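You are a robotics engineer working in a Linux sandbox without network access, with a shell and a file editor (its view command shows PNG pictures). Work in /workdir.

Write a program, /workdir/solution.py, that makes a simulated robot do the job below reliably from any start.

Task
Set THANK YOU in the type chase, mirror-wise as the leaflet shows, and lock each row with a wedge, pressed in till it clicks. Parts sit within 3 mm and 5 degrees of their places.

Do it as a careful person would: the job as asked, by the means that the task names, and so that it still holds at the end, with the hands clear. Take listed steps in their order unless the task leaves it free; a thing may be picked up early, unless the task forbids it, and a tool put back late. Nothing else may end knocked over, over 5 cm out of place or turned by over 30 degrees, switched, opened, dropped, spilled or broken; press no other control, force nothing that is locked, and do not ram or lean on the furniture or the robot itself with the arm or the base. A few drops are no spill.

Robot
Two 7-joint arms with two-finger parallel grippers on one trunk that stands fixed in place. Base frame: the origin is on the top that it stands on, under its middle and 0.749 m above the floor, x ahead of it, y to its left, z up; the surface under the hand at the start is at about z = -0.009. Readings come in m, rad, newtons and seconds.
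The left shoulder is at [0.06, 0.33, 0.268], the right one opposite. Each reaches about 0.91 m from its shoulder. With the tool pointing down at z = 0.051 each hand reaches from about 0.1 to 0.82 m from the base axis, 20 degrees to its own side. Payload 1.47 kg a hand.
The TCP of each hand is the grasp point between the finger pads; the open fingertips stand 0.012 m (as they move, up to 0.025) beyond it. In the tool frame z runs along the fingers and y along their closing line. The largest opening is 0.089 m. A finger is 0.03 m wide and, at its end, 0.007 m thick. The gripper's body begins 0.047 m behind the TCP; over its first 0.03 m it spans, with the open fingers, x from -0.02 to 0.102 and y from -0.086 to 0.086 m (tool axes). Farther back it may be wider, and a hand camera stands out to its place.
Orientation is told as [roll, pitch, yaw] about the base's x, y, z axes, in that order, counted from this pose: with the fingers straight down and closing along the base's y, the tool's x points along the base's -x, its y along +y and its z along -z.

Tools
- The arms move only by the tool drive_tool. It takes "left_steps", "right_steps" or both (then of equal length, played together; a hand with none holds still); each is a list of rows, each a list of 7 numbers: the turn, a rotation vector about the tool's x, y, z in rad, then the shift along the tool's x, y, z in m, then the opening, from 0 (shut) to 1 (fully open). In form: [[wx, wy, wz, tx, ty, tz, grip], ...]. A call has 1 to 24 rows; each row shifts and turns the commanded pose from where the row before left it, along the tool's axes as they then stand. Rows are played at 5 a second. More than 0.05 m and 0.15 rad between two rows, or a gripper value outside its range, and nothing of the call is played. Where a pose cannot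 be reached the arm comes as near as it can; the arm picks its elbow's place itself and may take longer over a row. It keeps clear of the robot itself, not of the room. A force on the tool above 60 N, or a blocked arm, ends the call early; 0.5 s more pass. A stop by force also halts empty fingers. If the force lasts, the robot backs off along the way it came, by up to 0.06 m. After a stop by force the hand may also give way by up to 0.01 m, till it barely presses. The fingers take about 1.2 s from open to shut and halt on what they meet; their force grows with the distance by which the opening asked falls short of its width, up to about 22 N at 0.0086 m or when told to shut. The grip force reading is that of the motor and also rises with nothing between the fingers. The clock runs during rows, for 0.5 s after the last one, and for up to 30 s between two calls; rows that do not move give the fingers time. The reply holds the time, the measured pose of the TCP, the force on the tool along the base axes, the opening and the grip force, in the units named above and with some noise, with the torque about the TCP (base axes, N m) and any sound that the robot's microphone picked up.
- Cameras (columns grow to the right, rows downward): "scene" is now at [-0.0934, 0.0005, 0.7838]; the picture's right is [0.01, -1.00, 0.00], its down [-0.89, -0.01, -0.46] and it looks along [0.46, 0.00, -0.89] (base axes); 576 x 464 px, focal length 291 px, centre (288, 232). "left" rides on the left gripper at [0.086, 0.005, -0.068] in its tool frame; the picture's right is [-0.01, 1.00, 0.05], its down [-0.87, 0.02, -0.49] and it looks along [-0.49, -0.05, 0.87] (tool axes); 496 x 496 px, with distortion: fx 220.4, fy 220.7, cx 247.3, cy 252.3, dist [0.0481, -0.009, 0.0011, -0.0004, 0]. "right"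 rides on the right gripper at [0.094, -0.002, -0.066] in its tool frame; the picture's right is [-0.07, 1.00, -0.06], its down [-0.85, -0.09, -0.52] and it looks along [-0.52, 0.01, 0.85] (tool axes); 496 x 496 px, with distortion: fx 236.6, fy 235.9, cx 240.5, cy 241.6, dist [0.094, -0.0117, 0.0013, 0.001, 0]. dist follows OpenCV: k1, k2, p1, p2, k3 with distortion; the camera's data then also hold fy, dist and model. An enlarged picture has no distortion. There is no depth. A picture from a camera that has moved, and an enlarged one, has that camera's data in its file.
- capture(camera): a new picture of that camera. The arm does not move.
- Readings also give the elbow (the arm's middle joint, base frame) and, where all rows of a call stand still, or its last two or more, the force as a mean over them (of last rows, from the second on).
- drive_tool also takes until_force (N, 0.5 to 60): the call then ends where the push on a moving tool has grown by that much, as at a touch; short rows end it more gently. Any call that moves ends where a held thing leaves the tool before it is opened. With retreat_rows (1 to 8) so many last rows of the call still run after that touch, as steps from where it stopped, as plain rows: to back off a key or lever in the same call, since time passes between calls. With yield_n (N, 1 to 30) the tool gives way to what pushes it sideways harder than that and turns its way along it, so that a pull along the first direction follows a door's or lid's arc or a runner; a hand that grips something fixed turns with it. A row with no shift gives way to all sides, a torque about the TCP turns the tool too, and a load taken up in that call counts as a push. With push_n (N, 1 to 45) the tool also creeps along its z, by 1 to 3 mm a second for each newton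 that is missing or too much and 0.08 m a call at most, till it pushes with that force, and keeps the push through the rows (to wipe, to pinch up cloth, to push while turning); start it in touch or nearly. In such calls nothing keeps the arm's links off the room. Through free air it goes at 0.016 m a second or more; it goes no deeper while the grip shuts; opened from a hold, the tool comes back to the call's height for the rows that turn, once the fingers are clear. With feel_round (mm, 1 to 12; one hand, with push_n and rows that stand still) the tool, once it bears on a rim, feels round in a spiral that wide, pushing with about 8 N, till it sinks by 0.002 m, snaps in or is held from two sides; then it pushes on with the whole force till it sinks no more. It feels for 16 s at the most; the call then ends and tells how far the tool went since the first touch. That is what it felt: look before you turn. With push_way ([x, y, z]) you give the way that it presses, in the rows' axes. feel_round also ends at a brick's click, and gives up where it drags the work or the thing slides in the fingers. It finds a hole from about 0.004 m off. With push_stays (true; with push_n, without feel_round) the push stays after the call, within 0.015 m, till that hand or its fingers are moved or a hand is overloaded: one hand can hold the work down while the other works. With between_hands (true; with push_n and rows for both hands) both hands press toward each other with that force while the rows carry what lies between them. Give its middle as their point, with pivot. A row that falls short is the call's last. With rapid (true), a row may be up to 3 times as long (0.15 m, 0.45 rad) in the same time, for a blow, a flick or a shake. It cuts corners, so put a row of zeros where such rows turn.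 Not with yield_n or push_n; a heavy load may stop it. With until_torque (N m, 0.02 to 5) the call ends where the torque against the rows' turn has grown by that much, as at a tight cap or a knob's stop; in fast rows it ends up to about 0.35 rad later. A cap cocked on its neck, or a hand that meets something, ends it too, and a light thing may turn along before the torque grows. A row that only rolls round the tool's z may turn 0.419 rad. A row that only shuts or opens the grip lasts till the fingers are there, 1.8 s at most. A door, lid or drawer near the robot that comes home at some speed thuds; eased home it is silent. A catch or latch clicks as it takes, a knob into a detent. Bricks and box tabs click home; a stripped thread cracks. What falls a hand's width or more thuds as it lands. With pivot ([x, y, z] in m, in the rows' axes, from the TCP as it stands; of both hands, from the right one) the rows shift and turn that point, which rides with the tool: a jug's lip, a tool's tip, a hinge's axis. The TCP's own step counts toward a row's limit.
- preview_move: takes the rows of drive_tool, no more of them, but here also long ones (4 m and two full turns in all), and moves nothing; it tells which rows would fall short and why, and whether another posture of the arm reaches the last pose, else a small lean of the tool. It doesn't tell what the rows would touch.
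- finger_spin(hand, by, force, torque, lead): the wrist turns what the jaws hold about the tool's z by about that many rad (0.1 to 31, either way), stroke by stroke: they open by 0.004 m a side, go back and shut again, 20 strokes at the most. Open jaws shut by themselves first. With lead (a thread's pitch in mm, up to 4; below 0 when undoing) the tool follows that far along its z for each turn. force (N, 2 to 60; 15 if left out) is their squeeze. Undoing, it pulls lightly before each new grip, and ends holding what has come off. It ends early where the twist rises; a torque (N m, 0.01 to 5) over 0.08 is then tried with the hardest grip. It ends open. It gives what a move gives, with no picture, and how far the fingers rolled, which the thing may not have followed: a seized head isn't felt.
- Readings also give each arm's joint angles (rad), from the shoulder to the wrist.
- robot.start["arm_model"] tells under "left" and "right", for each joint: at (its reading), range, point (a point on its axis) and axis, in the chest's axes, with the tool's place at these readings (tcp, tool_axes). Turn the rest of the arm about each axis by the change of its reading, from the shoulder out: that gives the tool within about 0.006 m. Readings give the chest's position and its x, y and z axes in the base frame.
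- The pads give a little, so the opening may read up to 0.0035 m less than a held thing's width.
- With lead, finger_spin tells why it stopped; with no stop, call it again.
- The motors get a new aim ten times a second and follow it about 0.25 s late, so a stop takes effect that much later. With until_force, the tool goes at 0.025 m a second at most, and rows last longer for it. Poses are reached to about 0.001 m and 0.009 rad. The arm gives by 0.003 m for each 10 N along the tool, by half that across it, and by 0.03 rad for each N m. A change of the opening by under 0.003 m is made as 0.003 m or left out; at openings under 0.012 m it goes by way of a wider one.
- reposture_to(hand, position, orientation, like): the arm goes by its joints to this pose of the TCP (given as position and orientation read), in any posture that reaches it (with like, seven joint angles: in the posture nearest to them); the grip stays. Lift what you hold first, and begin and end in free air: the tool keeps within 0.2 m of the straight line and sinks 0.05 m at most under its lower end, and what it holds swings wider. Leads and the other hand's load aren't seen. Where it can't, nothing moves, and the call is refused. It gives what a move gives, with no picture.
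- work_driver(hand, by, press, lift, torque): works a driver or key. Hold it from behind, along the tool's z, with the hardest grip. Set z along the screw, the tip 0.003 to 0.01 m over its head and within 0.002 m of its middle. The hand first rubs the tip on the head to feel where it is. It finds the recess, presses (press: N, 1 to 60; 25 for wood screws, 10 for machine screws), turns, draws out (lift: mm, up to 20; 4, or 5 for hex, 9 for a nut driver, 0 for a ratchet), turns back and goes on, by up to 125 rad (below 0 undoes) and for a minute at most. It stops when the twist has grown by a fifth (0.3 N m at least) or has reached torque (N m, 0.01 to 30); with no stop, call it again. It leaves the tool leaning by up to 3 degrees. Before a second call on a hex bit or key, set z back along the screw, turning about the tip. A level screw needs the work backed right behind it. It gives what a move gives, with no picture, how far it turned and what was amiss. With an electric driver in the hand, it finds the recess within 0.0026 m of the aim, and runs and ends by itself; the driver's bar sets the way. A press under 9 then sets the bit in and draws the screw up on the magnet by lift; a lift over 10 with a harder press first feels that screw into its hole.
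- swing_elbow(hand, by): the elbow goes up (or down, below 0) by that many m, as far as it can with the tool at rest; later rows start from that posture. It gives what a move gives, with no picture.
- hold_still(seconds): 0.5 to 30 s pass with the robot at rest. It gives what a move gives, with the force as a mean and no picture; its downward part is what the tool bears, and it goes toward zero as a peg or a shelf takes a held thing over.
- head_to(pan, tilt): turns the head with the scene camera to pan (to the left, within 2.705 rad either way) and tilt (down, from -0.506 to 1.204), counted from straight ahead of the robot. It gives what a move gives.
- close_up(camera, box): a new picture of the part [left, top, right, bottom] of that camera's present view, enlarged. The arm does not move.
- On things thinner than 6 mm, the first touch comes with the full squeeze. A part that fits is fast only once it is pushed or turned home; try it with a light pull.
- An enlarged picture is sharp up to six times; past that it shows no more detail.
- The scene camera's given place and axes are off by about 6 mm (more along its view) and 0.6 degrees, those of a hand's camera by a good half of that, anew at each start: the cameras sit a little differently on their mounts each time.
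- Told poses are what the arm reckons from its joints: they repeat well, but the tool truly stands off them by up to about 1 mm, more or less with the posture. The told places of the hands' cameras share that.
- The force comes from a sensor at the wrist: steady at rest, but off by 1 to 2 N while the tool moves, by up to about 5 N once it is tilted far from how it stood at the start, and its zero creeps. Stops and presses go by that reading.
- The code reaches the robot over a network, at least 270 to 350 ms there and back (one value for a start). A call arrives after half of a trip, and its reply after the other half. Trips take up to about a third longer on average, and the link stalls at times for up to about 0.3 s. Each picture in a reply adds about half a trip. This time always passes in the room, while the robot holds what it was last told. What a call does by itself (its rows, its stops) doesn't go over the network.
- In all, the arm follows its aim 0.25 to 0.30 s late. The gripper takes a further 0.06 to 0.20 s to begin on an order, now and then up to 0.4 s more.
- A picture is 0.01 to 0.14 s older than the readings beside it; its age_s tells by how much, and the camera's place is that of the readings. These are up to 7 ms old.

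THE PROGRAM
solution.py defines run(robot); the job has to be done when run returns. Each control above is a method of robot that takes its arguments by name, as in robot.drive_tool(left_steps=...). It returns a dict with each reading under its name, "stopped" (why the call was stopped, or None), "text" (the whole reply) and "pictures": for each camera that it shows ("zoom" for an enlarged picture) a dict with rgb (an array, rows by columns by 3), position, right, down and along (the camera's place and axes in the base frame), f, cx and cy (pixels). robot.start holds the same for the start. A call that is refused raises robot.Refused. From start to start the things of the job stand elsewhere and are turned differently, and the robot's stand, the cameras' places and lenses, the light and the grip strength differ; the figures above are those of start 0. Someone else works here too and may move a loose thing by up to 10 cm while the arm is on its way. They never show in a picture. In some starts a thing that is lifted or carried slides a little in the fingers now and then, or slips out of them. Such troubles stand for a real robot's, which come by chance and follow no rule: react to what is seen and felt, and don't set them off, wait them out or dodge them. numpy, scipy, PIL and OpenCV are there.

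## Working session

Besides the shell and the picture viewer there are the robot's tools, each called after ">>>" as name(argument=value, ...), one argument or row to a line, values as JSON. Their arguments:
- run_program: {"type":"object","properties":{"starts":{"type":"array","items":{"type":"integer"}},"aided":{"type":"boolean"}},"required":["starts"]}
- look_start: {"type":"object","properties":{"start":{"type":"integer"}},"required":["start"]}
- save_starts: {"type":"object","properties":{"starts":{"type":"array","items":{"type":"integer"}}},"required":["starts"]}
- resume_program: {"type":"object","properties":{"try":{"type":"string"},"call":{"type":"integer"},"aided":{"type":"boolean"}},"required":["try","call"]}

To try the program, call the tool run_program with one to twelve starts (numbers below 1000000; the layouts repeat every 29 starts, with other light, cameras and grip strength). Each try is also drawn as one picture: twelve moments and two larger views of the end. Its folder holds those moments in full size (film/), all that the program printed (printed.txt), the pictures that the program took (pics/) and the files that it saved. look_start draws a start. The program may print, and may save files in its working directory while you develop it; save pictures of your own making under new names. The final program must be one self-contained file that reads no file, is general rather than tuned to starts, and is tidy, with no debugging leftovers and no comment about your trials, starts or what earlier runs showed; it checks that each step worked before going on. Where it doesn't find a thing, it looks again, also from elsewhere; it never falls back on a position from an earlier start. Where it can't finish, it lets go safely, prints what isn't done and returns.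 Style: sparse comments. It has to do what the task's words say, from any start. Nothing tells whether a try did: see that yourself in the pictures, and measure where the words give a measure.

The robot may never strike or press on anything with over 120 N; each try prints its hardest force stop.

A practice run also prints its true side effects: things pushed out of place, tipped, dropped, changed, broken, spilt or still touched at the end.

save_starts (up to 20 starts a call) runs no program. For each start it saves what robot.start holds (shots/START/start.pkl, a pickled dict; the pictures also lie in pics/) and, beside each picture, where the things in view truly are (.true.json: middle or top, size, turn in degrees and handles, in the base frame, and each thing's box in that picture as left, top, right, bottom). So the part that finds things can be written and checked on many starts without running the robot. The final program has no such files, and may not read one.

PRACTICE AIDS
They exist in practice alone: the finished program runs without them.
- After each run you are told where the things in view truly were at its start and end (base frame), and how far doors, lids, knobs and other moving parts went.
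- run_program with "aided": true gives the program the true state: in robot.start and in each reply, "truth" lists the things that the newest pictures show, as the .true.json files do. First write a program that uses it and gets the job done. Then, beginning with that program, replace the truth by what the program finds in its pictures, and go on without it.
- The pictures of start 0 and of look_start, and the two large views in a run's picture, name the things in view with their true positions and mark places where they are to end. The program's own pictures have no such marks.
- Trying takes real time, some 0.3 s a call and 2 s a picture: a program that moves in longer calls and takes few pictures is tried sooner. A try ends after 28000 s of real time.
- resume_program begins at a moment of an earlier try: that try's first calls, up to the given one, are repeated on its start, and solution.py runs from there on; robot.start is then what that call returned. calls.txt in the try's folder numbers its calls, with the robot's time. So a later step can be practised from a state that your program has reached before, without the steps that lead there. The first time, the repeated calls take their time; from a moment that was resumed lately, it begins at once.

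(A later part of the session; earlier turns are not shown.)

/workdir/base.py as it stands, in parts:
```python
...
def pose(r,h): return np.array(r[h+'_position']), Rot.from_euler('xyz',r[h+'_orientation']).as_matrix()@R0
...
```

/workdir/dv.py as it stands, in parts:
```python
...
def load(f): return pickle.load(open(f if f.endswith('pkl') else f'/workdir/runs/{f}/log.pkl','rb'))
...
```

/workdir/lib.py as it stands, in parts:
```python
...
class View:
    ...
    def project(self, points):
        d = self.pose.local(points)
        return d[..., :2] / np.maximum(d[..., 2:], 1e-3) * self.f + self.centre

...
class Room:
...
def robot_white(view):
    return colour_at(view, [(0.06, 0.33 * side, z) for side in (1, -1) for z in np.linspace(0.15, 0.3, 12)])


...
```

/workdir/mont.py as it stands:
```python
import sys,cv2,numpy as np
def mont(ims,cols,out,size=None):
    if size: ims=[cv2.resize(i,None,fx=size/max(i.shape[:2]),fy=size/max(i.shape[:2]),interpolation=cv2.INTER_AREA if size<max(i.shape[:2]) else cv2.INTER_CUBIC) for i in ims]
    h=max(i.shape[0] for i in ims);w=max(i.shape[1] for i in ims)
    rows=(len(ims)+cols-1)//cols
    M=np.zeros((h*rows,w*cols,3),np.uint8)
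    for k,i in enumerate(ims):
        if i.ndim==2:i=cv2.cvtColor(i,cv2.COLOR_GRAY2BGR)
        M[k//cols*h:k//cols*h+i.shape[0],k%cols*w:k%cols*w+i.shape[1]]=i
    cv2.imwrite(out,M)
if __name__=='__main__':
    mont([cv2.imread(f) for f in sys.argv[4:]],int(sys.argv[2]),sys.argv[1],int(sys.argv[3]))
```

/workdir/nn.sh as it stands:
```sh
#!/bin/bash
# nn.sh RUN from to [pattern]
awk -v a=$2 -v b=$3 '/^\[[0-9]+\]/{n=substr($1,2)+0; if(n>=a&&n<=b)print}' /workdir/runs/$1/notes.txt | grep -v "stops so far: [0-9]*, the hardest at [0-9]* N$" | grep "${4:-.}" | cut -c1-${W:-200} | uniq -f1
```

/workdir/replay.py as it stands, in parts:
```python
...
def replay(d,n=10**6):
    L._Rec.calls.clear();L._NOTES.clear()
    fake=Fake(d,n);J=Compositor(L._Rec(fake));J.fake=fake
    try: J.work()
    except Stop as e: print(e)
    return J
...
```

>>> run_program(
  starts=[1,20,2,6,7,9,10,13],
  aided=true,
)

```text
start 1: the program ran to its end; ended at 748 s after 386 calls; force stops 0; side effects: none; picture: runs/015_start1/film.png
truly, at the start (base frame, m): type chase middle [0.255, 0.046, 0.0], turned 133.0 degrees; letter t block middle [0.212, -0.078, 0.008], turned -121.0 degrees; letter h block middle [0.236, 0.28, 0.012], turned -29.0 degrees; letter a block middle [0.219, -0.26, 0.012], turned -141.0 degrees; letter n block middle [0.181, 0.273, 0.012], turned -1.0 degrees; letter k block middle [0.32, -0.105, 0.009], turned -30.0 degrees; letter y block middle [0.393, 0.253, 0.012], turned -146.0 degrees; letter o block middle [0.1, -0.208, 0.012], turned 158.0 degrees; letter u block middle [0.297, 0.355, 0.012], turned -103.0 degrees; locking wedge middle [0.257, 0.194, -0.001], turned -104.0 degrees; locking wedge middle [0.161, -0.277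, -0.001], turned 75.0 degrees; type leaflet middle [0.516, 0.039, 0.125], turned -99.0 degrees; yellow star t-shirt middle [0.444, 0.502, 0.028], its own corners (two of the hem, then the upper outer ends) [[0.434, 0.424, -0.002], [0.439, 0.496, -0.002], [0.55, 0.532, -0.003], [0.358, 0.463, -0.003]], the middle of its top edge [0.482, 0.58, 0.001], 20% lying open; shirt basket middle [0.453, 0.498, 0.037], turned -11.0 degrees; left type board middle [0.294, 0.287, -0.004], turned -104.0 degrees; right type board middle [0.212, -0.185, -0.004], turned -101.0 degrees
truly, at the end (base frame, m): type chase middle [0.255, 0.046, 0.0], turned 133.0 degrees; letter t block middle [0.185, 0.076, 0.011], turned 133.0 degrees; letter h block middle [0.204, 0.056, 0.011], turned -47.0 degrees; letter a block middle [0.226, 0.034, 0.011], turned 133.0 degrees; letter n block middle [0.248, 0.011, 0.011], turned -47.0 degrees; letter k block middle [0.27, -0.013, 0.011], turned 134.0 degrees; letter y block middle [0.253, 0.09, 0.011], turned 134.0 degrees; letter o block middle [0.274, 0.068, 0.011], turned -46.0 degrees; letter u block middle [0.292, 0.049, 0.011], turned 133.0 degrees; locking wedge middle [0.287, -0.031, 0.009], turned -47.0 degrees; locking wedge middle [0.307, 0.034, 0.009], turned -47.0 degrees; left type board middle [0.294, 0.287, -0.004], turned -104.0 degrees; yellow star t-shirt middle [0.444, 0.502, 0.028], its own corners (two of the hem, then the upper outer ends) [[0.434, 0.424, -0.002], [0.439, 0.496, -0.002], [0.55, 0.532, -0.003], [0.358, 0.463, -0.003]], the middle of its top edge [0.482, 0.58, 0.001], 20% lying open; shirt basket middle [0.453, 0.498, 0.037], turned -11.0 degrees; right type board middle [0.212, -0.185, -0.004], turned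 -101.0 degrees; type leaflet middle [0.516, 0.039, 0.125], turned -99.0 degrees
THANK YOU is set and both rows are locked.
calls 386 cpu 51 troubles []

start 20: the program ran to its end; ended at 894 s after 445 calls; force stops 0; side effects: none; picture: runs/015_start20/film.png
truly, at the start (base frame, m): type chase middle [0.268, -0.083, 0.001], turned -24.0 degrees; letter t block middle [0.307, -0.264, 0.013], turned -129.0 degrees; letter h block middle [0.208, 0.107, 0.013], turned 119.0 degrees; letter n block middle [0.261, -0.237, 0.013], turned -158.0 degrees; letter k block middle [0.374, 0.147, 0.013], turned -46.0 degrees; letter y block middle [0.347, 0.063, 0.013], turned -176.0 degrees; letter o block middle [0.292, 0.168, 0.013], turned 95.0 degrees; letter u block middle [0.347, -0.401, 0.013], turned -61.0 degrees; locking wedge middle [0.252, 0.082, 0.008], turned 166.0 degrees; locking wedge middle [0.158, -0.233, 0.0], turned -162.0 degrees; type leaflet middle [0.522, -0.168, 0.126], turned -96.0 degrees; right type board middle [0.251, -0.333, -0.003], turned -78.0 degrees; left type board middle [0.292, 0.141, -0.003], turned -95.0 degrees
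truly, at the end (base frame, m): type chase middle [0.269, -0.083, 0.001], turned -24.0 degrees; letter t block middle [0.343, -0.085, 0.011], turned -24.0 degrees; letter h block middle [0.318, -0.074, 0.011], turned 156.0 degrees; letter a block middle [0.291, -0.061, 0.011], turned -24.0 degrees; letter n block middle [0.262, -0.049, 0.011], turned 155.0 degrees; letter k block middle [0.234, -0.036, 0.011], turned -25.0 degrees; letter y block middle [0.287, -0.123, 0.011], turned -24.0 degrees; letter o block middle [0.26, -0.11, 0.011], turned -24.0 degrees; letter u block middle [0.237, -0.1, 0.011], turned -24.0 degrees; locking wedge middle [0.212, -0.026, 0.01], turned -25.0 degrees; locking wedge middle [0.177, -0.084, 0.017], turned 125.0 degrees; yellow star t-shirt middle [0.4, 0.375, 0.029], its own corners (two of the hem, then the upper outer ends) [[0.399, 0.296, -0.001], [0.396, 0.368, -0.002], [0.501, 0.418, -0.002], [0.32, 0.325, -0.002]], the middle of its top edge [0.428, 0.458, 0.002], 21% lying open; shirt basket middle [0.409, 0.372, 0.034], turned -4.0 degrees; right type board middle [0.251, -0.333, -0.003], turned -78.0 degrees; type leaflet middle [0.522, -0.168, 0.126], turned -96.0 degrees; left type board middle [0.292, 0.141, -0.003], turned -95.0 degrees
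Giving up: no way was found to bring the wedge to its place.
Not done: the wedge of YOU.
calls 445 cpu 63 troubles ['[233] TROUBLE the wedge is not in the fingers', '[346] TROUBLE the fingers met something on the way to the wedge', '[353] TROUBLE the fingers met something on the way to the wedge', '[360] TROUBLE the fingers met something on the way to the wedge', '[366] TROUBLE the fingers met something on the way to the wedge', '[373] TROUBLE the fingers met something on the way to the wedge']

start 2: the program ran to its end; ended at 3569 s after 1769 calls; force stops 4, the hardest at 90 N; side effects: none; picture: runs/015_start2/film.png
truly, at the start (base frame, m): type chase middle [0.263, -0.031, 0.0], turned -11.0 degrees; letter t block middle [0.188, -0.168, 0.008], turned 22.0 degrees; letter h block middle [0.398, 0.28, 0.012], turned 127.0 degrees; letter a block middle [0.257, -0.249, 0.012], turned -140.0 degrees; letter n block middle [0.275, -0.186, 0.012], turned 65.0 degrees; letter k block middle [0.293, 0.284, 0.012], turned -101.0 degrees; letter y block middle [0.427, 0.166, 0.012], turned -6.0 degrees; letter o block middle [0.37, 0.224, 0.012], turned 20.0 degrees; letter u block middle [0.375, -0.316, 0.012], turned 30.0 degrees; locking wedge middle [0.233, 0.266, 0.007], turned 161.0 degrees; locking wedge middle [0.336, -0.187, 0.007], turned 87.0 degrees; type leaflet middle [0.55, -0.03, 0.124], turned -95.0 degrees; left type board middle [0.335, 0.226, -0.004], turned -97.0 degrees; right type board middle [0.302, -0.25, -0.004], turned -99.0 degrees; yellow star t-shirt middle [0.438, 0.459, 0.027], its own corners (two of the hem, then the upper outer ends) [[0.437, 0.38, -0.003], [0.433, 0.453, -0.003], [0.539, 0.502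, -0.003], [0.357, 0.41, -0.003]], the middle of its top edge [0.466, 0.542, 0.001], 20% lying open; shirt basket middle [0.447, 0.456, 0.035], turned -4.0 degrees
truly, at the end (base frame, m): type chase middle [0.263, -0.031, 0.0], turned -11.0 degrees; letter t block middle [0.338, -0.016, 0.01], turned -11.0 degrees; letter h block middle [0.311, -0.01, 0.01], turned 169.0 degrees; letter a block middle [0.28, -0.004, 0.01], turned -11.0 degrees; letter n block middle [0.249, 0.002, 0.01], turned -11.0 degrees; letter k block middle [0.218, 0.008, 0.01], turned -11.0 degrees; letter y block middle [0.291, -0.065, 0.01], turned -11.0 degrees; letter o block middle [0.261, -0.06, 0.01], turned -11.0 degrees; letter u block middle [0.236, -0.055, 0.01], turned -11.0 degrees; locking wedge middle [0.193, 0.013, 0.009], turned 169.0 degrees; locking wedge middle [0.176, -0.053, 0.016], turned 80.0 degrees; yellow star t-shirt middle [0.438, 0.459, 0.027], its own corners (two of the hem, then the upper outer ends) [[0.437, 0.38, -0.003], [0.433, 0.453, -0.003], [0.539, 0.502, -0.003], [0.357, 0.41, -0.003]], the middle of its top edge [0.466, 0.542, 0.001], 20% lying open; shirt basket middle [0.447, 0.456, 0.035], turned -4.0 degrees; right type board middle [0.302, -0.25, -0.004], turned -99.0 degrees; left type board middle [0.335, 0.226, -0.004], turned -97.0 degrees; type leaflet middle [0.581, -0.176, 0.124], turned -94.0 degrees
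Not done: the wedge of YOU.
calls 1769 cpu 147 troubles ['[44] TROUBLE the sightings of the chase do not agree', '[86] TROUBLE the sightings of the chase do not agree', '[408] TROUBLE the wedge is not where it was', '[425] TROUBLE the right arm did not arrive: out of reach']

start 6: the program ran to its end; ended at 699 s after 381 calls; force stops 0; side effects: none; picture: runs/015_start6/film.png
truly, at the start (base frame, m): type chase middle [0.338, -0.058, 0.004], turned 93.0 degrees; letter t block middle [0.388, -0.348, 0.016], turned -103.0 degrees; letter h block middle [0.221, 0.229, 0.016], turned 7.0 degrees; letter a block middle [0.194, -0.168, 0.012], turned -169.0 degrees; letter n block middle [0.274, 0.242, 0.016], turned -106.0 degrees; letter k block middle [0.231, 0.134, 0.016], turned -161.0 degrees; letter y block middle [0.367, 0.142, 0.016], turned -123.0 degrees; letter o block middle [0.376, -0.307, 0.016], turned -51.0 degrees; letter u block middle [0.243, -0.321, 0.016], turned -157.0 degrees; locking wedge middle [0.269, 0.12, 0.011], turned -48.0 degrees; locking wedge middle [0.281, -0.245, 0.011], turned -32.0 degrees; type leaflet middle [0.542, 0.055, 0.129], turned -90.0 degrees; left type board middle [0.271, 0.197, 0.0], turned -87.0 degrees; right type board middle [0.287, -0.267, 0.0], turned -89.0 degrees; yellow star t-shirt middle [0.357, 0.455, 0.032], its own corners (two of the hem, then the upper outer ends) [[0.365, 0.376, 0.001], [0.354, 0.448, 0.001], [0.454, 0.507, 0.001], [0.282, 0.398, 0.001]], the middle of its top edge [0.377, 0.539, 0.005], 20% lying open; shirt basket middle [0.367, 0.452, 0.038], turned 2.0 degrees
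truly, at the end (base frame, m): type chase middle [0.338, -0.058, 0.004], turned 93.0 degrees; letter t block middle [0.305, 0.009, 0.014], turned 93.0 degrees; letter h block middle [0.307, -0.018, 0.014], turned -87.0 degrees; letter a block middle [0.309, -0.049, 0.014], turned 93.0 degrees; letter n block middle [0.31, -0.08, 0.014], turned -87.0 degrees; letter k block middle [0.312, -0.11, 0.014], turned 93.0 degrees; letter y block middle [0.364, -0.024, 0.014], turned 94.0 degrees; letter o block middle [0.366, -0.054, 0.014], turned -87.0 degrees; letter u block middle [0.368, -0.079, 0.014], turned 93.0 degrees; locking wedge middle [0.369, -0.099, 0.013], turned -87.0 degrees; locking wedge middle [0.314, -0.135, 0.013], turned -87.0 degrees; yellow star t-shirt middle [0.357, 0.455, 0.032], its own corners (two of the hem, then the upper outer ends) [[0.365, 0.376, 0.001], [0.354, 0.448, 0.001], [0.454, 0.507, 0.001], [0.282, 0.398, 0.001]], the middle of its top edge [0.377, 0.539, 0.005], 20% lying open; shirt basket middle [0.367, 0.452, 0.038], turned 2.0 degrees; right type board middle [0.287, -0.267, 0.0], turned -89.0 degrees; left type board middle [0.271, 0.197, 0.0], turned -87.0 degrees; type leaflet middle [0.542, 0.055, 0.129], turned -90.0 degrees
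THANK YOU is set and both rows are locked.
calls 381 cpu 24 troubles []

start 7: the program ran to its end; ended at 689 s after 370 calls; force stops 0; side effects: none; picture: runs/015_start7/film.png
truly, at the start (base frame, m): type chase middle [0.298, -0.075, 0.005], turned -171.0 degrees; letter t block middle [0.227, 0.087, 0.016], turned -107.0 degrees; letter h block middle [0.252, -0.317, 0.016], turned 59.0 degrees; letter n block middle [0.375, 0.136, 0.016], turned 28.0 degrees; letter k block middle [0.233, 0.172, 0.016], turned -143.0 degrees; letter y block middle [0.394, -0.304, 0.016], turned -157.0 degrees; letter o block middle [0.303, -0.218, 0.013], turned -46.0 degrees; letter u block middle [0.336, 0.072, 0.016], turned 78.0 degrees; locking wedge middle [0.345, 0.213, 0.012], turned 60.0 degrees; locking wedge middle [0.383, -0.376, 0.012], turned -62.0 degrees; type leaflet middle [0.544, -0.024, 0.129], turned -90.0 degrees; right type board middle [0.287, -0.315, 0.001], turned -87.0 degrees; left type board middle [0.303, 0.155, 0.001], turned -92.0 degrees
truly, at the end (base frame, m): type chase middle [0.298, -0.075, 0.005], turned -171.0 degrees; letter t block middle [0.237, -0.112, 0.014], turned -171.0 degrees; letter h block middle [0.263, -0.109, 0.014], turned -171.0 degrees; letter a block middle [0.292, -0.104, 0.014], turned -171.0 degrees; letter n block middle [0.321, -0.099, 0.014], turned 9.0 degrees; letter k block middle [0.349, -0.095, 0.014], turned -171.0 degrees; letter y block middle [0.263, -0.053, 0.014], turned -171.0 degrees; letter o block middle [0.291, -0.049, 0.014], turned 9.0 degrees; letter u block middle [0.314, -0.045, 0.014], turned -171.0 degrees; locking wedge middle [0.334, -0.042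, 0.013], turned 9.0 degrees; locking wedge middle [0.372, -0.091, 0.013], turned -171.0 degrees; yellow star t-shirt middle [0.378, 0.403, 0.033], its own corners (two of the hem, then the upper outer ends) [[0.384, 0.323, 0.003], [0.375, 0.395, 0.003], [0.476, 0.453, 0.002], [0.302, 0.347, 0.002]], the middle of its top edge [0.4, 0.487, 0.006], 20% lying open; shirt basket middle [0.388, 0.4, 0.043], turned 1.0 degrees; right type board middle [0.287, -0.315, 0.001], turned -87.0 degrees; left type board middle [0.303, 0.155, 0.001], turned -92.0 degrees; mailer leaflet middle [0.323, 0.767, 0.149], turned -89.0 degrees
THANK YOU is set and both rows are locked.
calls 370 cpu 23 troubles ['[295] TROUBLE the U is not in the fingers']

start 9: the program ran to its end; ended at 787 s after 434 calls; force stops 0; side effects: none; picture: runs/015_start9/film.png
truly, at the start (base frame, m): type chase middle [0.332, 0.015, 0.001], turned -88.0 degrees; letter t block middle [0.303, 0.248, 0.013], turned -175.0 degrees; letter h block middle [0.321, -0.193, 0.013], turned 85.0 degrees; letter a block middle [0.458, -0.287, 0.013], turned 10.0 degrees; letter n block middle [0.197, 0.12, 0.005], turned 111.0 degrees; letter k block middle [0.367, -0.253, 0.013], turned 146.0 degrees; letter y block middle [0.194, 0.289, 0.013], turned 42.0 degrees; letter o block middle [0.265, 0.194, 0.013], turned -173.0 degrees; letter u block middle [0.237, -0.186, 0.013], turned 30.0 degrees; locking wedge middle [0.338, 0.153, 0.009], turned -111.0 degrees; locking wedge middle [0.324, -0.134, 0.009], turned 94.0 degrees; type leaflet middle [0.573, 0.168, 0.126], turned -80.0 degrees; left type board middle [0.288, 0.244, -0.002], turned -85.0 degrees; right type board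 middle [0.343, -0.227, -0.002], turned -78.0 degrees; yellow star t-shirt middle [0.329, 0.494, 0.03], its own corners (two of the hem, then the upper outer ends) [[0.348, 0.418, -0.001], [0.327, 0.487, -0.001], [0.416, 0.562, -0.001], [0.264, 0.426, -0.001]], the middle of its top edge [0.335, 0.581, 0.003], 20% lying open; shirt basket middle [0.339, 0.493, 0.039], turned 11.0 degrees
truly, at the end (base frame, m): type chase middle [0.285, -0.012, 0.001], turned -88.0 degrees; letter t block middle [0.313, -0.075, 0.01], turned -88.0 degrees; letter h block middle [0.312, -0.05, 0.01], turned 92.0 degrees; letter a block middle [0.312, -0.022, 0.01], turned -88.0 degrees; letter n block middle [0.31, 0.008, 0.01], turned 92.0 degrees; letter k block middle [0.31, 0.036, 0.01], turned -88.0 degrees; letter y block middle [0.259, -0.043, 0.01], turned -88.0 degrees; letter o block middle [0.258, -0.016, 0.01], turned 92.0 degrees; letter u block middle [0.258, 0.008, 0.01], turned -88.0 degrees; locking wedge middle [0.257, 0.027, 0.009], turned 91.0 degrees; locking wedge middle [0.309, 0.059, 0.009], turned 92.0 degrees; yellow star t-shirt middle [0.329, 0.494, 0.03], its own corners (two of the hem, then the upper outer ends) [[0.348, 0.418, -0.001], [0.327, 0.487, -0.001], [0.416, 0.562, -0.001], [0.264, 0.426, -0.001]], the middle of its top edge [0.335, 0.581, 0.003], 20% lying open; shirt basket middle [0.339, 0.493, 0.039], turned 11.0 degrees; left type board middle [0.288, 0.244, -0.002], turned -85.0 degrees; right type board middle [0.343, -0.227, -0.002], turned -78.0 degrees; type leaflet middle [0.582, 0.168, 0.126], turned -79.0 degrees
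THANK YOU is set and both rows are locked.
calls 434 cpu 41 troubles ['[106] TROUBLE the H is not where it was', '[146] TROUBLE the A is not where it was', '[177] TROUBLE the N is not where it was', '[322] TROUBLE the O is not where it was', '[387] TROUBLE the fingers met something on the way to the wedge']

start 10: the program ran to its end; ended at 823 s after 424 calls; force stops 0; side effects: none; picture: runs/015_start10/film.png
truly, at the start (base frame, m): type chase middle [0.232, -0.001, 0.007], turned -94.0 degrees; letter t block middle [0.178, -0.157, 0.018], turned -14.0 degrees; letter h block middle [0.33, -0.261, 0.018], turned 172.0 degrees; letter a block middle [0.211, -0.267, 0.018], turned 59.0 degrees; letter n block middle [0.423, 0.273, 0.018], turned -76.0 degrees; letter k block middle [0.391, 0.169, 0.018], turned 20.0 degrees; letter y block middle [0.165, -0.261, 0.018], turned 76.0 degrees; letter o block middle [0.281, 0.232, 0.018], turned 55.0 degrees; letter u block middle [0.272, -0.284, 0.018], turned -107.0 degrees; locking wedge middle [0.262, 0.288, 0.014], turned 145.0 degrees; locking wedge middle [0.333, 0.29, 0.014], turned 94.0 degrees; type leaflet middle [0.528, -0.011, 0.131], turned -97.0 degrees; right type board middle [0.25, -0.237, 0.003], turned -98.0 degrees; left type board middle [0.314, 0.222, 0.003], turned -102.0 degrees
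truly, at the end (base frame, m): type chase middle [0.232, -0.001, 0.007], turned -94.0 degrees; letter t block middle [0.256, -0.072, 0.017], turned -94.0 degrees; letter h block middle [0.258, -0.045, 0.017], turned -94.0 degrees; letter a block middle [0.26, -0.014, 0.017], turned -94.0 degrees; letter n block middle [0.262, 0.017, 0.017], turned 86.0 degrees; letter k block middle [0.265, 0.047, 0.017], turned -94.0 degrees; letter y block middle [0.202, -0.032, 0.017], turned -94.0 degrees; letter o block middle [0.204, -0.002, 0.017], turned -94.0 degrees; letter u block middle [0.205, 0.023, 0.017], turned -94.0 degrees; locking wedge middle [0.207, 0.044, 0.015], turned 85.0 degrees; locking wedge middle [0.266, 0.072, 0.015], turned -94.0 degrees; yellow star t-shirt middle [0.437, 0.451, 0.034], its own corners (two of the hem, then the upper outer ends) [[0.43, 0.372, 0.004], [0.432, 0.445, 0.004], [0.541, 0.486, 0.004], [0.353, 0.407, 0.004]], the middle of its top edge [0.471, 0.531, 0.008], 20% lying open; shirt basket middle [0.445, 0.447, 0.04], turned -8.0 degrees; left type board middle [0.314, 0.222, 0.003], turned -102.0 degrees; right type board middle [0.25, -0.237, 0.003], turned -98.0 degrees
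THANK YOU is set and both rows are locked.
calls 424 cpu 40 troubles []

start 13: the program ran to its end; ended at 3566 s after 1765 calls; force stops 0; side effects: tee basket was pushed out of place; picture: runs/015_start13/film.png
truly, at the start (base frame, m): type chase middle [0.183, -0.101, 0.0], turned 0.0 degrees; letter t block middle [0.403, -0.196, 0.004], turned -38.0 degrees; letter h block middle [0.337, 0.108, 0.012], turned 43.0 degrees; letter a block middle [0.31, -0.406, 0.01], turned -165.0 degrees; letter n block middle [0.319, -0.36, 0.012], turned 102.0 degrees; letter k block middle [0.173, 0.184, 0.012], turned 5.0 degrees; letter y block middle [0.367, -0.292, 0.012], turned 47.0 degrees; letter o block middle [0.272, 0.219, 0.012], turned -56.0 degrees; letter u block middle [0.151, 0.11, 0.012], turned -14.0 degrees; locking wedge middle [0.327, 0.236, 0.008], turned 84.0 degrees; locking wedge middle [0.301, -0.224, 0.007], turned 91.0 degrees; type leaflet middle [0.523, -0.052, 0.125], turned -82.0 degrees; right type board middle [0.319, -0.311, -0.003], turned -89.0 degrees; left type board middle [0.243, 0.157, -0.003], turned -91.0 degrees
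truly, at the end (base frame, m): type chase middle [0.183, -0.101, 0.0], turned 0.0 degrees; letter t block middle [0.251, -0.073, 0.01], turned 0.0 degrees; letter h block middle [0.224, -0.074, 0.01], turned 0.0 degrees; letter a block middle [0.194, -0.073, 0.01], turned 0.0 degrees; letter n block middle [0.163, -0.073, 0.01], turned 0.0 degrees; letter k block middle [0.133, -0.074, 0.01], turned 0.0 degrees; letter y block middle [0.367, -0.292, 0.012], turned 47.0 degrees; letter o block middle [0.272, 0.218, 0.012], turned -57.0 degrees; letter u block middle [0.15, 0.11, 0.012], turned -15.0 degrees; locking wedge middle [0.333, 0.215, 0.008], turned 75.0 degrees; locking wedge middle [0.263, -0.138, 0.015], turned 89.0 degrees; shirt basket middle [0.33, 0.363, 0.033], turned -13.0 degrees; yellow star t-shirt middle [0.37, 0.334, 0.026], its own corners (two of the hem, then the upper outer ends) [[0.285, 0.325, -0.002], [0.381, 0.316, -0.003], [0.459, 0.351, 0.004], [0.25, 0.367, -0.001]], the middle of its top edge [0.433, 0.386, -0.001], 19% lying open; right type board middle [0.319, -0.311, -0.003], turned -89.0 degrees; type leaflet middle [0.557, -0.247, 0.125], turned -79.0 degrees; left type board middle [0.243, 0.156, -0.003], turned -92.0 degrees
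Not done: the wedge of THANK, the Y of YOU, the O of YOU, the U of YOU, the wedge of YOU.
calls 1765 cpu 236 troubles ['[227] TROUBLE the left arm did not arrive: stopped (left hand): the ar']
```

```bash
cd /workdir && W=170 ./nn.sh 015_start2 0 90 | head -60; echo; W=170 ./nn.sh 015_start2 385 520 | head -70
```

```text
[0] outline [464.36  -5.82  -5.  ] y-95.0 t0.0 0.54
[0] outline [311.58 372.91  -5.  ] y-93.2 t0.0 0.35
[0] outline [ 209.65 -588.42   -5.  ] y-93.2 t0.0 0.34
[11] outline [462.33  -6.5   -5.  ] y-94.8 t0.0 0.54
[11] outline [295.79 371.23  -5.  ] y-92.3 t0.0 0.35
[11] outline [ 209.27 -587.39   -5.  ] y-93.7 t0.0 0.21
[11] chase [269.15 -18.11  11.  ] y-10.3 t0.0 214.01 0.93
[13] chase [266.3  -32.96  11.67] y-10.7 t0.0 0.86
[13] outline [460.13 -22.24  -5.12] y-95.5 t0.0 0.44
[13] outline [296.4  355.1   -5.12] y-92.8 t0.0 0.34
[13] outline [ 209.59 -600.46   -5.12] y-94.4 t0.0 0.22
[15] chase [266.2  -33.28  12.41] y-10.7 t0.0 0.85
[17] chase [265.3  -26.33  12.06] y-10.7 t0.0 0.93
[19] chase [258.71 -31.13  12.89] y-10.7 t0.0 0.94
[21] chase [260.56 -34.91  12.29] y-10.7 t0.0 0.93
[23] chase [259.56 -33.78  12.3 ] y-10.6 t0.0 0.93
[26] felt 8.51 seen 12.30
[28] hand_eye [-3.76  2.03  5.79  3.32  4.42  3.28] 213.21 [262.93 -30.69] 8.51 
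[31] chase [262.02 -32.62  15.66] y-10.8 t0.0 0.87
[32] posture differs [ 1.16 -0.02  0.    2.48 -0.    0.68 -0.94] [ 0.91 -0.02  0.25  2.48  0.01  0.68 -0.94]
[33] chase [262.35 -28.98  15.15] y-10.9 t0.0 0.95
[35] chase [261.93 -29.26  15.71] y-11.0 t0.0 0.80
[37] chase [261.1  -30.09  15.25] y-10.9 t0.0 0.94
[39] chase [263.95 -32.61  14.85] y-10.8 t0.0 0.89
[42] felt 8.51 seen 14.85
[44] hand_eye [-0.79 -3.21  5.01  5.39 -3.71 -0.27] 213.21 [262.89 -30.43] 8.51 
[44] TROUBLE the sightings of the chase do not agree
[53] outline [462.33  -6.5   -5.12] y-94.8 t0.0 0.53
[53] outline [294.05 371.92  -5.12] y-92.8 t0.0 0.35
[53] outline [ 209.13 -590.38   -5.12] y-92.5 t0.0 0.20
[53] chase [269.14 -18.1   11.  ] y-10.3 t0.0 214.33 0.93
[55] chase [262.55 -30.82   6.73] y-10.8 t0.0 0.86
[55] outline [456.24 -21.01 -10.08] y-95.5 t0.0 0.44
[55] outline [308.02 355.1  -10.08] y-91.8 t0.0 0.32
[55] outline [ 209.81 -598.47  -10.08] y-94.6 t0.0 0.19
[57] chase [266.19 -33.02  12.02] y-10.8 t0.0 0.84
[59] chase [265.26 -26.48  11.86] y-10.8 t0.0 0.92
[61] chase [258.75 -30.79  12.5 ] y-10.8 t0.0 0.94
[63] chase [260.39 -34.67  11.7 ] y-10.6 t0.0 0.93
[65] chase [259.54 -33.85  12.3 ] y-10.6 t0.0 0.93
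[68] felt 8.51 seen 12.30
[70] hand_eye [-3.92  2.12  5.23  3.56  5.01  1.74] 213.80 [262.92 -30.6 ] 8.51 
[73] chase [261.66 -32.49  14.73] y-10.8 t0.0 0.87
[74] posture differs [ 1.16 -0.02  0.    2.48 -0.    0.68 -0.94] [ 0.9  -0.02  0.25  2.48  0.01  0.68 -0.95]
[75] chase [262.7  -29.13  14.68] y-10.9 t0.0 0.95
[77] chase [261.79 -28.64  17.81] y-10.8 t0.0 0.87
[79] chase [261.49 -29.87  14.8 ] y-10.9 t0.0 0.93
[81] chase [263.93 -32.66  14.38] y-10.8 t0.0 0.89
[84] felt 8.41 seen 14.38
[86] hand_eye [-0.67 -3.35  4.55  4.74 -3.08 -1.23] 213.80 [263.   -30.62] 8.41 
[86] TROUBLE the sightings of the chase do not agree

[385] slid [ 0.09 -0.25  0.03] [-0.27 -1.27 -0.3 ]
[388] chase [263.17 -30.48   8.63] y-10.8 t0.0 0.92
[388] check U 1 [-0.36 -0.07  0.  ] [0.   0.   0.52] 0.90
[390] chase [263.35 -30.52   8.5 ] y-10.8 t0.0 0.92
[390] check Y 1 [-0.47  0.21  0.  ] [ 0.    0.   -0.01] 0.87
[390] check O 1 [-0.31 -0.43  0.  ] [ 0.  -0.   0.3] 0.88
[390] check U 1 [-0.52 -0.03  0.  ] [0.   0.   0.35] 0.88
[399] outline [ 485.8  -169.44   -8.32] y-94.4 t0.0 0.55
[399] outline [307.36 354.67  -8.32] y-92.5 t0.0 0.33
[399] outline [ 207.9  -596.3    -8.32] y-94.4 t0.0 0.23
[399]   letter N [248.85   2.86  10.93] y-10.7 t3.9
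[399]   letter K [225.93   7.76  12.12] y-10.4 t43.0
[399]   letter T [337.95 -15.    10.98] y-10.8 t3.8
[399]   letter Y [290.15 -65.23  10.96] y-10.6 t0.5
[399]   letter H [318.36 -10.86  14.79] y-12.8 t52.9
[399]   letter O [260.92 -59.7   10.94] y-11.2 t5.0
[399]   letter A [286.7   -4.52  15.  ] y-10.6 t45.8
[399]   letter U [234.34 -54.27  11.  ] y-10.8 t3.8
[399]   lump wedge [ 335.64 -186.9     4.64] y-92.2 t89.2 0.97
[405]    options [('wedge', 164.37, 0.92), ('wedge', 164.29, 0.92), ('wedge', 164.29, 0.92), ('wedge', 164.13, 0.92), ('wedge', 164.13, 0.92), ('wedge', 164.22, 0.92), ('
[405]    options [('wedge', 164.04, 0.92), ('wedge', 102.28, 0.75), ('wedge', 102.28, 0.75), ('wedge', 164.04, 0.92)]
[405]   examined wedge [ 335.37 -186.76    7.7 ] y-92.2 t88.8 [-1. -0. -0.] 0.92 [0.21 0.63]
[405] MOVE wedge right put 1.45 pick 0.98 lean 53.29 -> [173.74 -53.92  18.96] y-70.8 t0.0
[408]   refit wedge [ 324.77 -171.94    6.79] y-97.7 t82.5 0.20 moved [-10.6   14.82  -0.91]
[408] TROUBLE the wedge is not where it was
[410]   letter O [257.22 -58.75  11.81] y-12.3 t20.0
[410]   letter Y [287.85 -64.68  13.27] y-10.9 t18.1
[410]   lump wedge [ 239.53 -187.89    4.65] y-92.3 t89.0 0.93
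[416]    options [('wedge', 178.37, 0.92), ('wedge', 178.37, 0.92), ('wedge', 178.33, 0.92), ('wedge', 178.42, 0.92), ('wedge', 178.32, 0.92), ('wedge', 178.32, 0.92), ('
[416]    options [('wedge', 178.64, 0.92), ('wedge', 102.84, 0.75), ('wedge', 102.84, 0.75), ('wedge', 178.64, 0.92)]
[416]   examined wedge [ 240.42 -186.6     7.31] y-92.2 t89.9 [-1. -0. -0.] 0.92 [0.2  0.62]
[416] MOVE wedge right put 2.49 pick 2.01 lean 53.29 -> [173.74 -53.92  18.96] y-70.8 t0.0
[418] REFUSED reposture_to it found no way there; nothing moved
[423] posture differs [-0.43 -0.45  0.    3.1   0.93  1.18 -2.65] [ 0.2  -0.62 -0.79  3.14  0.54  0.93 -2.37]
[424]   refit wedge [ 240.18 -186.59    5.14] y-92.2 t88.4 0.91 moved [-0.24  0.01 -2.17]
[425] drive_tool 801.50 right hand out of reach, approached as far as the arm can: row 5 (row 5: the arm would meet the robot's body; short by 0.004 m and 0.0 rad)
[425] TROUBLE the right arm did not arrive: out of reach
[426] MOVE wedge left put 3.02 pick 0.36 lean 0.00 -> [173.74 -53.92  15.82] y-40.8 t90.0
[430]   refit wedge [ 239.46 -187.01    6.29] y-92.2 t90.9 0.93 moved [-0.72 -0.42  1.15]
[433] gripped 20.80 20.91 [0.1 0.3 0.5] [-0.06 -0.19  0.25]
[437] held [-0.35  0.34  0.29] -0.00 0.92
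[439] put True [ 0.72 -0.73 -1.32] [ 0.2 -0.2  0.4]
[441] MOVE wedge left put 2.98 pick 0.28 lean 0.00 -> [173.74 -53.92  15.82] y-40.8 t90.0
[443]   refit wedge [174.86 -53.2   15.99] y-40.7 t91.2 0.92 moved [0.37 1.48 1.49]
[446] gripped 20.80 20.91 [-0.2  0.7  0.2] [-0.16 -0.6   0.05]
[449] held [-1.46  0.06  1.24] -0.00 0.92
[451] put True [ 0.02 -0.2  -1.27] [-0.2  0.4  0.6]
[453] MOVE wedge left put 2.96 pick 0.26 lean 0.00 -> [173.74 -53.92  15.82] y-40.8 t90.0
[455]   refit wedge [174.74 -53.24  16.  ] y-40.8 t91.0 0.92 moved [0.95 0.91 1.45]
[458] gripped 20.80 20.91 [-0.1  0.2  0.1] [ 0.16 -0.06 -0.46]
[461] held [-1.31  0.28  1.53] -0.00 0.93
[463] put True [ 0.49 -0.89 -1.26] [-0.3  0.1  0.1]
[465] MOVE wedge left put 2.95 pick 0.25 lean 0.00 -> [173.74 -53.92  15.82] y-40.8 t90.0
[468]   refit wedge [174.91 -53.39  16.16] y-40.7 t90.9 0.92 moved [0.72 1.4  1.59]
[471] gripped 20.80 20.91 [-0.1  0.1 -0.2] [-0.01 -0.41 -0.22]
[474] held [-1.39  0.27  1.7 ] -0.00 0.93
[476] put True [ 0.47 -0.87 -1.36] [-0.4  0.3  0.5]
[478] MOVE wedge left put 3.00 pick 0.30 lean 0.00 -> [173.74 -53.92  15.82] y-40.8 t90.0
[481]   refit wedge [175.06 -53.34  16.2 ] y-41.0 t91.1 0.93 moved [0.89 1.43 1.74]
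[484] gripped 20.80 20.91 [-0.6  0.3  0. ] [-0.16 -0.56 -0.66]
[487] held [-2.12  0.37  1.69] 0.00 0.93
[489] put True [ 0.8  -0.42 -1.21] [-0.5  0.5  0.4]
[491] MOVE wedge right put 2.98 pick 2.52 lean 60.16 -> [173.74 -53.92  18.96] y-70.8 t0.0
[495]   refit wedge [174.83 -52.65  14.06] y-40.4 t89.4 0.94 moved [ 0.3   1.62 -0.55]
[495] MOVE wedge right put 3.18 pick 0.56 lean 0.00 -> [173.74 -53.92  15.82] y-40.8 t90.0
[498]   refit wedge [176.1  -51.39  13.47] y-40.2 t89.3 0.95 moved [ 1.27  1.26 -0.59]
[501] gripped 20.80 20.91 [-0.3 -1.3  0.7] [-0.4   0.29  0.03]
[505] held [-0.25  0.37 -1.07] 0.00 0.94
[507] put True [ 0.77  0.48 -1.28] [-0.5 -1.3  0.7]
[509] MOVE wedge right put 2.87 pick 0.25 lean 0.00 -> [173.74 -53.92  15.82] y-40.8 t90.0
```

```bash
cd /workdir && cat > mv.py <<'E'
import pickle,sys,numpy as np
st,calls=pickle.load(open(f'runs/{sys.argv[1]}/calls.pkl','rb'))
last={}
for i,r in enumerate([st]+[c[2] for c in calls]):
    if isinstance(r,dict):
        for t in r.get('truth',[]):
            n=t['name']
            if any(k in n for k in sys.argv[2:]):
                if n in last and np.linalg.norm(np.subtract(last[n][1],t['centre']))>.003: print(n,last[n],'->',i,t['centre'],t['yaw'])
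                last[n]=(i,t['centre'])
E
python3 mv.py 015_start2 leaflet basket chase; python3 mv.py 015_start13 leaflet basket chase; W=260 ./nn.sh 015_start2 0 2000 'stopped|blocked|force' | head; W=260 ./nn.sh 015_start13 0 2000 'stopped|blocked|force' | head; grep -A6 "hand_eye" runs/015_start2/notes.txt | head -14; grep -h '"size"' -A3 shots/1/pics/*scene*.true.json | head -0; python3 - <<'E'
import json,glob
for s in (0,1,2,9,13):
    for f in glob.glob(f'/workdir/shots/{s}/pics/*scene*.true.json'):
        print([(t['size'],t['foot_top_z']) for t in json.load(open(f))['things'] if 'board' in t['name'] or 'chase' in t['name']])
E
```

```text
type leaflet (134, [0.55, -0.03, 0.124]) -> 145 [0.591, -0.125, 0.136] -97.0
type leaflet (145, [0.591, -0.125, 0.136]) -> 146 [0.605, -0.144, 0.137] -94.0
type leaflet (146, [0.605, -0.144, 0.137]) -> 147 [0.6, -0.148, 0.134] -94.0
type leaflet (147, [0.6, -0.148, 0.134]) -> 148 [0.604, -0.166, 0.137] -94.0
type leaflet (148, [0.604, -0.166, 0.137]) -> 149 [0.581, -0.176, 0.124] -94.0
type leaflet (62, [0.523, -0.052, 0.125]) -> 74 [0.558, -0.247, 0.125] -79.0
shirt basket (73, [0.3, 0.41, 0.033]) -> 74 [0.379, 0.345, 0.033] -9.0
shirt basket (77, [0.379, 0.345, 0.033]) -> 78 [0.33, 0.363, 0.033] -13.0
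[28] hand_eye [-3.76  2.03  5.79  3.32  4.42  3.28] 213.21 [262.93 -30.69] 8.51 
 [[ 0.08 -0.07 -0.09  0.59 -0.94 -0.04]
 [ 0.02  0.16  0.   -0.25 -0.1  -0.08]
 [ 0.15 -0.26  0.31  0.36  0.17  0.01]
 [-0.23  0.11  0.21  0.61  0.02  0.05]
 [-0.03  0.06 -0.39  0.23 -0.03  0.06]]
[31] chase [262.02 -32.62  15.66] y-10.8 t0.0 0.87
--
[44] hand_eye [-0.79 -3.21  5.01  5.39 -3.71 -0.27] 213.21 [262.89 -30.43] 8.51 
 [[-0.09 -0.25 -0.42  0.8  -0.58 -0.11]
 [ 1.49  0.07 -0.11  0.23 -0.27 -0.27]
 [-7.34  1.92  4.31  3.14 -2.61  0.84]
 [ 0.11  0.14 -0.41  0.78 -0.03 -0.1 ]
 [ 0.15 -1.56 -0.01  0.59  0.2  -0.18]]
[([0.211, 0.132, 0.017], [-0.009, 0.008]), ([0.175, 0.221, 0.008], [-0.009, -0.001]), ([0.175, 0.221, 0.008], [-0.009, -0.001])]
[([0.214, 0.134, 0.017], [-0.008, 0.009]), ([0.172, 0.234, 0.008], [-0.008, 0.0]), ([0.172, 0.234, 0.008], [-0.008, 0.0])]
[([0.213, 0.134, 0.017], [-0.008, 0.008]), ([0.191, 0.216, 0.008], [-0.008, 0.0]), ([0.191, 0.216, 0.008], [-0.008, 0.0])]
[([0.193, 0.121, 0.015], [-0.006, 0.009]), ([0.193, 0.224, 0.009], [-0.006, 0.002]), ([0.193, 0.224, 0.009], [-0.006, 0.002])]
[([0.204, 0.128, 0.016], [-0.008, 0.008]), ([0.168, 0.213, 0.008], [-0.008, 0.001]), ([0.168, 0.213, 0.008], [-0.008, 0.001])]
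```

```bash
cd /workdir && W=200 ./nn.sh 015_start2 128 152; python3 cc.py 015_start2 131-149 q; echo; W=200 ./nn.sh 015_start13 58 80 | grep -v "letter\|options"; python3 cc.py 015_start13 61-78 q
```

```text
[128] hand_eye [-0.53 -3.27  5.04  4.93 -4.06  0.11] 213.32 [263.01 -30.32] 8.41 
[128] outline [575.65 -49.97  -8.32] y-102.6 t0.0 0.27
[128] outline [488.66 197.12  -8.32] y-98.9 t0.0 0.14
[128] outline [ 223.23 -596.58   -8.32] y-95.3 t0.0 0.21
[128]   letter N [ 274.3  -185.78   10.86] y64.1 t0.5
[128]   letter U [ 373.7  -314.52   10.83] y30.1 t1.6
[128]   letter T [ 185.91 -166.64   10.92] y21.9 t26.0
[128]   letter A [ 255.78 -248.04   10.92] y-140.2 t0.9
[128]   letter Y [429.77 166.61  11.01] y-6.4 t0.4
[128]   letter K [295.87 286.09  11.02] y-101.3 t0.4
[128]   letter O [372.95 226.03  11.18] y20.5 t1.1
[128]   letter H [400.87 282.07  10.94] y-53.1 t0.8
[128]   lump wedge [236.78 268.25   4.69] y-27.1 t79.9 0.92
[134]    options [('wedge', 165.09, 0.87), ('wedge', 165.09, 0.87), ('wedge', 165.74, 0.87), ('wedge', 166.01, 0.87), ('wedge', 165.75, 0.87), ('wedge', 165.75, 0.87), ('wedge', 29.66, 0.59), ('wedge'
[134]    options [('wedge', 164.99, 0.87), ('wedge', 63.28, 0.66), ('wedge', 63.28, 0.66), ('wedge', 164.99, 0.87)]
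[134]   examined wedge [233.71 266.4    7.8 ] y-26.6 t89.7 [-1. -0. -0.] 0.87 [0.18 0.58]
[137]   letter A [ 256.24 -248.67   11.11] y-140.2 t0.9
[142]   letter K [292.35 283.44  10.59] y-101.2 t1.4
[144]   lump wedge [549.11  25.49   4.71] y-132.7 t76.8 0.78
[145] reposture_to 305.10 stopped (left hand): the force on the tool passed its limit at 90 N (the readings are from after the stop); the commanded pose is now the measured one
[146] reposture_to 306.60 stopped (left hand): the force on the tool passed its limit at 85 N (the readings are from after the stop); the commanded pose is now the measured one
[147] reposture_to 308.40 stopped (left hand): the force on the tool passed its limit at 66 N (the readings are from after the stop); the commanded pose is now the measured one
[148] reposture_to 310.30 stopped (left hand): the force on the tool passed its limit at 73 N (the readings are from after the stop); the commanded pose is now the measured one
[150]   refit T [ 187.94 -168.28    8.52] y21.6 t25.0 0.81 moved [ 2.03 -1.64 -2.4 ]
[150] MOVE T left put 3.17 pick 0.85 lean 4.83 -> [173.33 -53.45  20.65] y19.1 t0.0
131 repos left [0.244 0.251 0.077] like [ 0.54 -0.46  0.    2.93 -0.18  0.94  2.76] -> [244.5 250.5  77.2] q [ 0.55 -0.46 -0.    2.93 -0.18  0.94  2.77]
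132 close left 
133 repos left [0.253 0.278 0.077] like [ 0.07 -0.52  0.    2.98  0.26  0.92 -2.56] -> [252.6 278.1  76.6] q [ 0.07 -0.52  0.    2.98  0.26  0.92 -2.55]
134 close left 
135 repos left [0.32 0.38 0.25] like [-0.19 -0.75  0.    2.61  0.    1.29 -0.19] -> [320.4 380.3 249.6] q [-0.18 -0.75 -0.01  2.6  -0.    1.29 -0.19]
136 repos right [ 0.241 -0.348  0.197] like [-0.1  -1.14  0.    2.92 -0.    1.37 -0.1 ] -> [ 240.6 -348.   197. ] q [-0.1  -1.15 -0.    2.92 -0.    1.37 -0.1 ]
137 close right 
138 repos right [ 0.209 -0.388  0.197] like [-0.37 -1.28  0.    2.95 -0.    1.46  0.67] -> [ 208.1 -388.1  197.2] q [-0.38 -1.28  0.    2.95  0.    1.47  0.67]
139 close right 
140 repos right [ 0.32 -0.38  0.25] like [-0.19 -0.75  0.    2.61  0.    1.29 -0.19] -> [ 320.3 -379.8  250.8] q [-0.18 -0.75 -0.01  2.6  -0.    1.29 -0.19]
141 repos left [0.265 0.344 0.183] like [-0.07 -1.01  0.    2.91  0.    1.24 -0.07] -> [264.6 343.7 182.8] q [-0.06 -1.01 -0.    2.91 -0.    1.24 -0.07]
142 close left 
143 repos left [0.199 0.414 0.183] like [-0.54 -1.27  0.    2.99  0.    1.42  0.85] -> [199.  414.1 183.8] q [-0.55 -1.27  0.    2.99  0.    1.42  0.85]
144 close left 
145 repos left [0.547 0.029 0.079] like [ 0.55  0.51  0.    1.79 -0.    0.84  1.95] -> [562.   57.9 148.4] q [ 0.54  0.32 -0.04  1.9  -0.03  0.78  1.95] STOP
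146 repos left [0.546 0.029 0.079] like [ 0.56  0.51  0.    1.79 -0.    0.84  2.3 ] -> [560.4  30.2 143. ] q [ 0.58  0.35 -0.03  1.89 -0.06  0.73  2.24] STOP
147 repos left [0.545 0.027 0.079] like [ 0.56  0.51  0.    1.79 -0.    0.84  2.65] -> [552.5   8.5 133.6] q [ 0.66  0.39 -0.06  1.86 -0.09  0.74  2.67] STOP
148 repos left [0.549 0.03  0.079] like [ 0.55  0.52  0.    1.78 -0.    0.84  1.6 ] -> [552.   13.2 132. ] q [ 0.63  0.35 -0.05  1.93 -0.06  0.65  2.09] STOP
149 repos left [ 0.186 -0.152  0.102] like [ 1.32  0.26  0.    2.1  -0.    0.78  2.71] -> [ 187.3 -152.   102.1] q [ 1.29  0.26  0.02  2.1  -0.01  0.78  2.72]

[64]   lump wedge [306.41 407.81   5.78] y27.5 t158.5 0.80
[71]   examined wedge [295.56 420.95   1.45] y-78.5 t63.4 [-1. -0. -0.] 0.17 [0.13 0.7 ]
[71]   lump wedge [329.7  394.22   5.78] y-141.5 t87.9 0.79
[73]   lump wedge [472.62  -9.49   5.78] y-9.3 t89.5 0.76
[75]   lump wedge [329.83 354.93   5.8 ] y-172.3 t89.0 0.76
[77]   lump wedge [213.04 433.05   5.77] y1.0 t93.3 0.72
[79]   lump wedge [212.78 360.02   5.77] y-66.4 t90.0 0.70
61 repos left [0.256 0.345 0.193] like [-0.08 -1.06  0.    2.9  -0.    1.3  -0.08] -> [255.7 345.2 193.4] q [-0.08 -1.07  0.    2.9  -0.    1.3  -0.08]
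62 close left 
63 repos left [0.196 0.406 0.193] like [-0.51 -1.3   0.    2.97 -0.    1.47  0.89] -> [196.  405.7 193.1] q [-0.52 -1.3   0.    2.97  0.    1.47  0.88]
64 close left 
65 repos left [0.251 0.405 0.17 ] like [-0.38 -1.    0.    2.95  0.    1.19  1.19] -> [251.1 405.2 170.4] q [-0.38 -1.    0.    2.94  0.    1.19  1.2 ]
66 repos left [0.305 0.405 0.088] like [-0.3  -0.51  0.    2.96 -0.    0.69  1.45] -> [305.2 405.5  87.9] q [-0.31 -0.51  0.02  2.96  0.01  0.69  1.44]
67 close left 
68 repos left [0.309 0.408 0.088] like [-0.3  -0.49  0.    2.95 -0.    0.68 -2.75] -> [309.5 407.9  87.3] q [-0.25 -0.48 -0.07  2.94 -0.04  0.68 -2.71]
69 close left 
70 repos left [0.305 0.41  0.088] like [-0.32 -0.5   0.    2.96 -0.    0.69 -0.67] -> [305.3 409.8  87.9] q [-0.31 -0.5  -0.01  2.96 -0.    0.69 -0.66]
71 close left 
72 repos left [0.328 0.397 0.088] like [-0.24 -0.42  0.    2.9  -0.    0.66 -0.59] -> [328.2 396.7  88.1] q [-0.27 -0.42  0.03  2.9   0.02  0.67 -0.61]
73 close left 
74 repos left [ 0.471 -0.007  0.088] like [0.69 0.38 0.   1.97 0.   0.79 0.34] -> [470.3  -8.3  87.6] q [ 0.66  0.38  0.02  1.97 -0.    0.79  0.34]
75 close left 
76 repos left [0.328 0.357 0.088] like [-0.1  -0.45  0.    2.92 -0.    0.67 -0.45] -> [328.9 356.6  87.8] q [-0.09 -0.45 -0.01  2.92 -0.01  0.67 -0.44]
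77 close left 
78 repos left [0.234 0.427 0.085] like [-0.33 -0.53  0.    2.96 -0.23  0.97 -0.52] -> [234.8 426.8  84.6] q [-0.31 -0.53 -0.01  2.96 -0.23  0.96 -0.52]
```

```bash
cd /workdir && W=200 ./nn.sh 015_start13 0 60 'outline';W=200 ./nn.sh 015_start2 86 128 'outline|chase' | head -12; cat > t7.py <<'E'
from replay import *
ims=[]
for d,n in (('015_start13',12),('015_start13',55),('015_start2',129)):
    orig=Room.find_large_things
    def f(s,view,wood):
        global last; last=(view,wood); return orig(s,view,wood)
    Room.find_large_things=f
    J=replay(d,n);Room.find_large_things=orig
    v,w=last;w=np.where(np.isnan(w)[...,None],np.uint8([120,0,0]),np.uint8(np.nan_to_num(w)*255)[...,None])
    im=v.rgb[...,::-1].copy()
    for u in v.project([(0.06, 0.33 * side, z) for side in (1, -1) for z in np.linspace(0.15, 0.3, 12)]): cv2.circle(im,u.astype(int),1,(0,0,255))
    ims.append(np.vstack([im,w]));print(robot_white(v),v.pose.p)
cv2.imwrite('v1.png',np.hstack(ims))
E
python3 t7.py
```

```text
[0] outline [421.88 -65.81  -5.  ] y-83.4 t0.0 0.44
[0] outline [143.01 272.    -5.  ] y-81.3 t0.0 0.32
[0] outline [ 219.94 -862.81   -5.  ] y-82.4 t0.0 0.09
[11] outline [421.27 -66.73  -5.  ] y-82.2 t0.0 0.54
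[11] outline [144.84 270.55  -5.  ] y-81.5 t0.0 0.32
[11] outline [ 198.04 -686.14   -5.  ] y-81.1 t0.0 0.23
[13] outline [592.19 229.31 -12.43] y-80.8 t0.0 0.26
[13] outline [404.78 387.56 -12.43] y-84.5 t0.0 0.15
[13] outline [ 198.34 -690.14  -12.43] y-79.2 t0.0 0.14
[48] outline [ 649.28 -293.93   -7.22] y-69.4 t0.0 0.11
end
[ 5.31 -0.01 -0.03] [-0.09  0.    0.79]
end
[ 5.31 -0.01 -0.03] [-0.09  0.    0.79]
end
[5.38 0.   0.01] [-0.09 -0.01  0.78]
```

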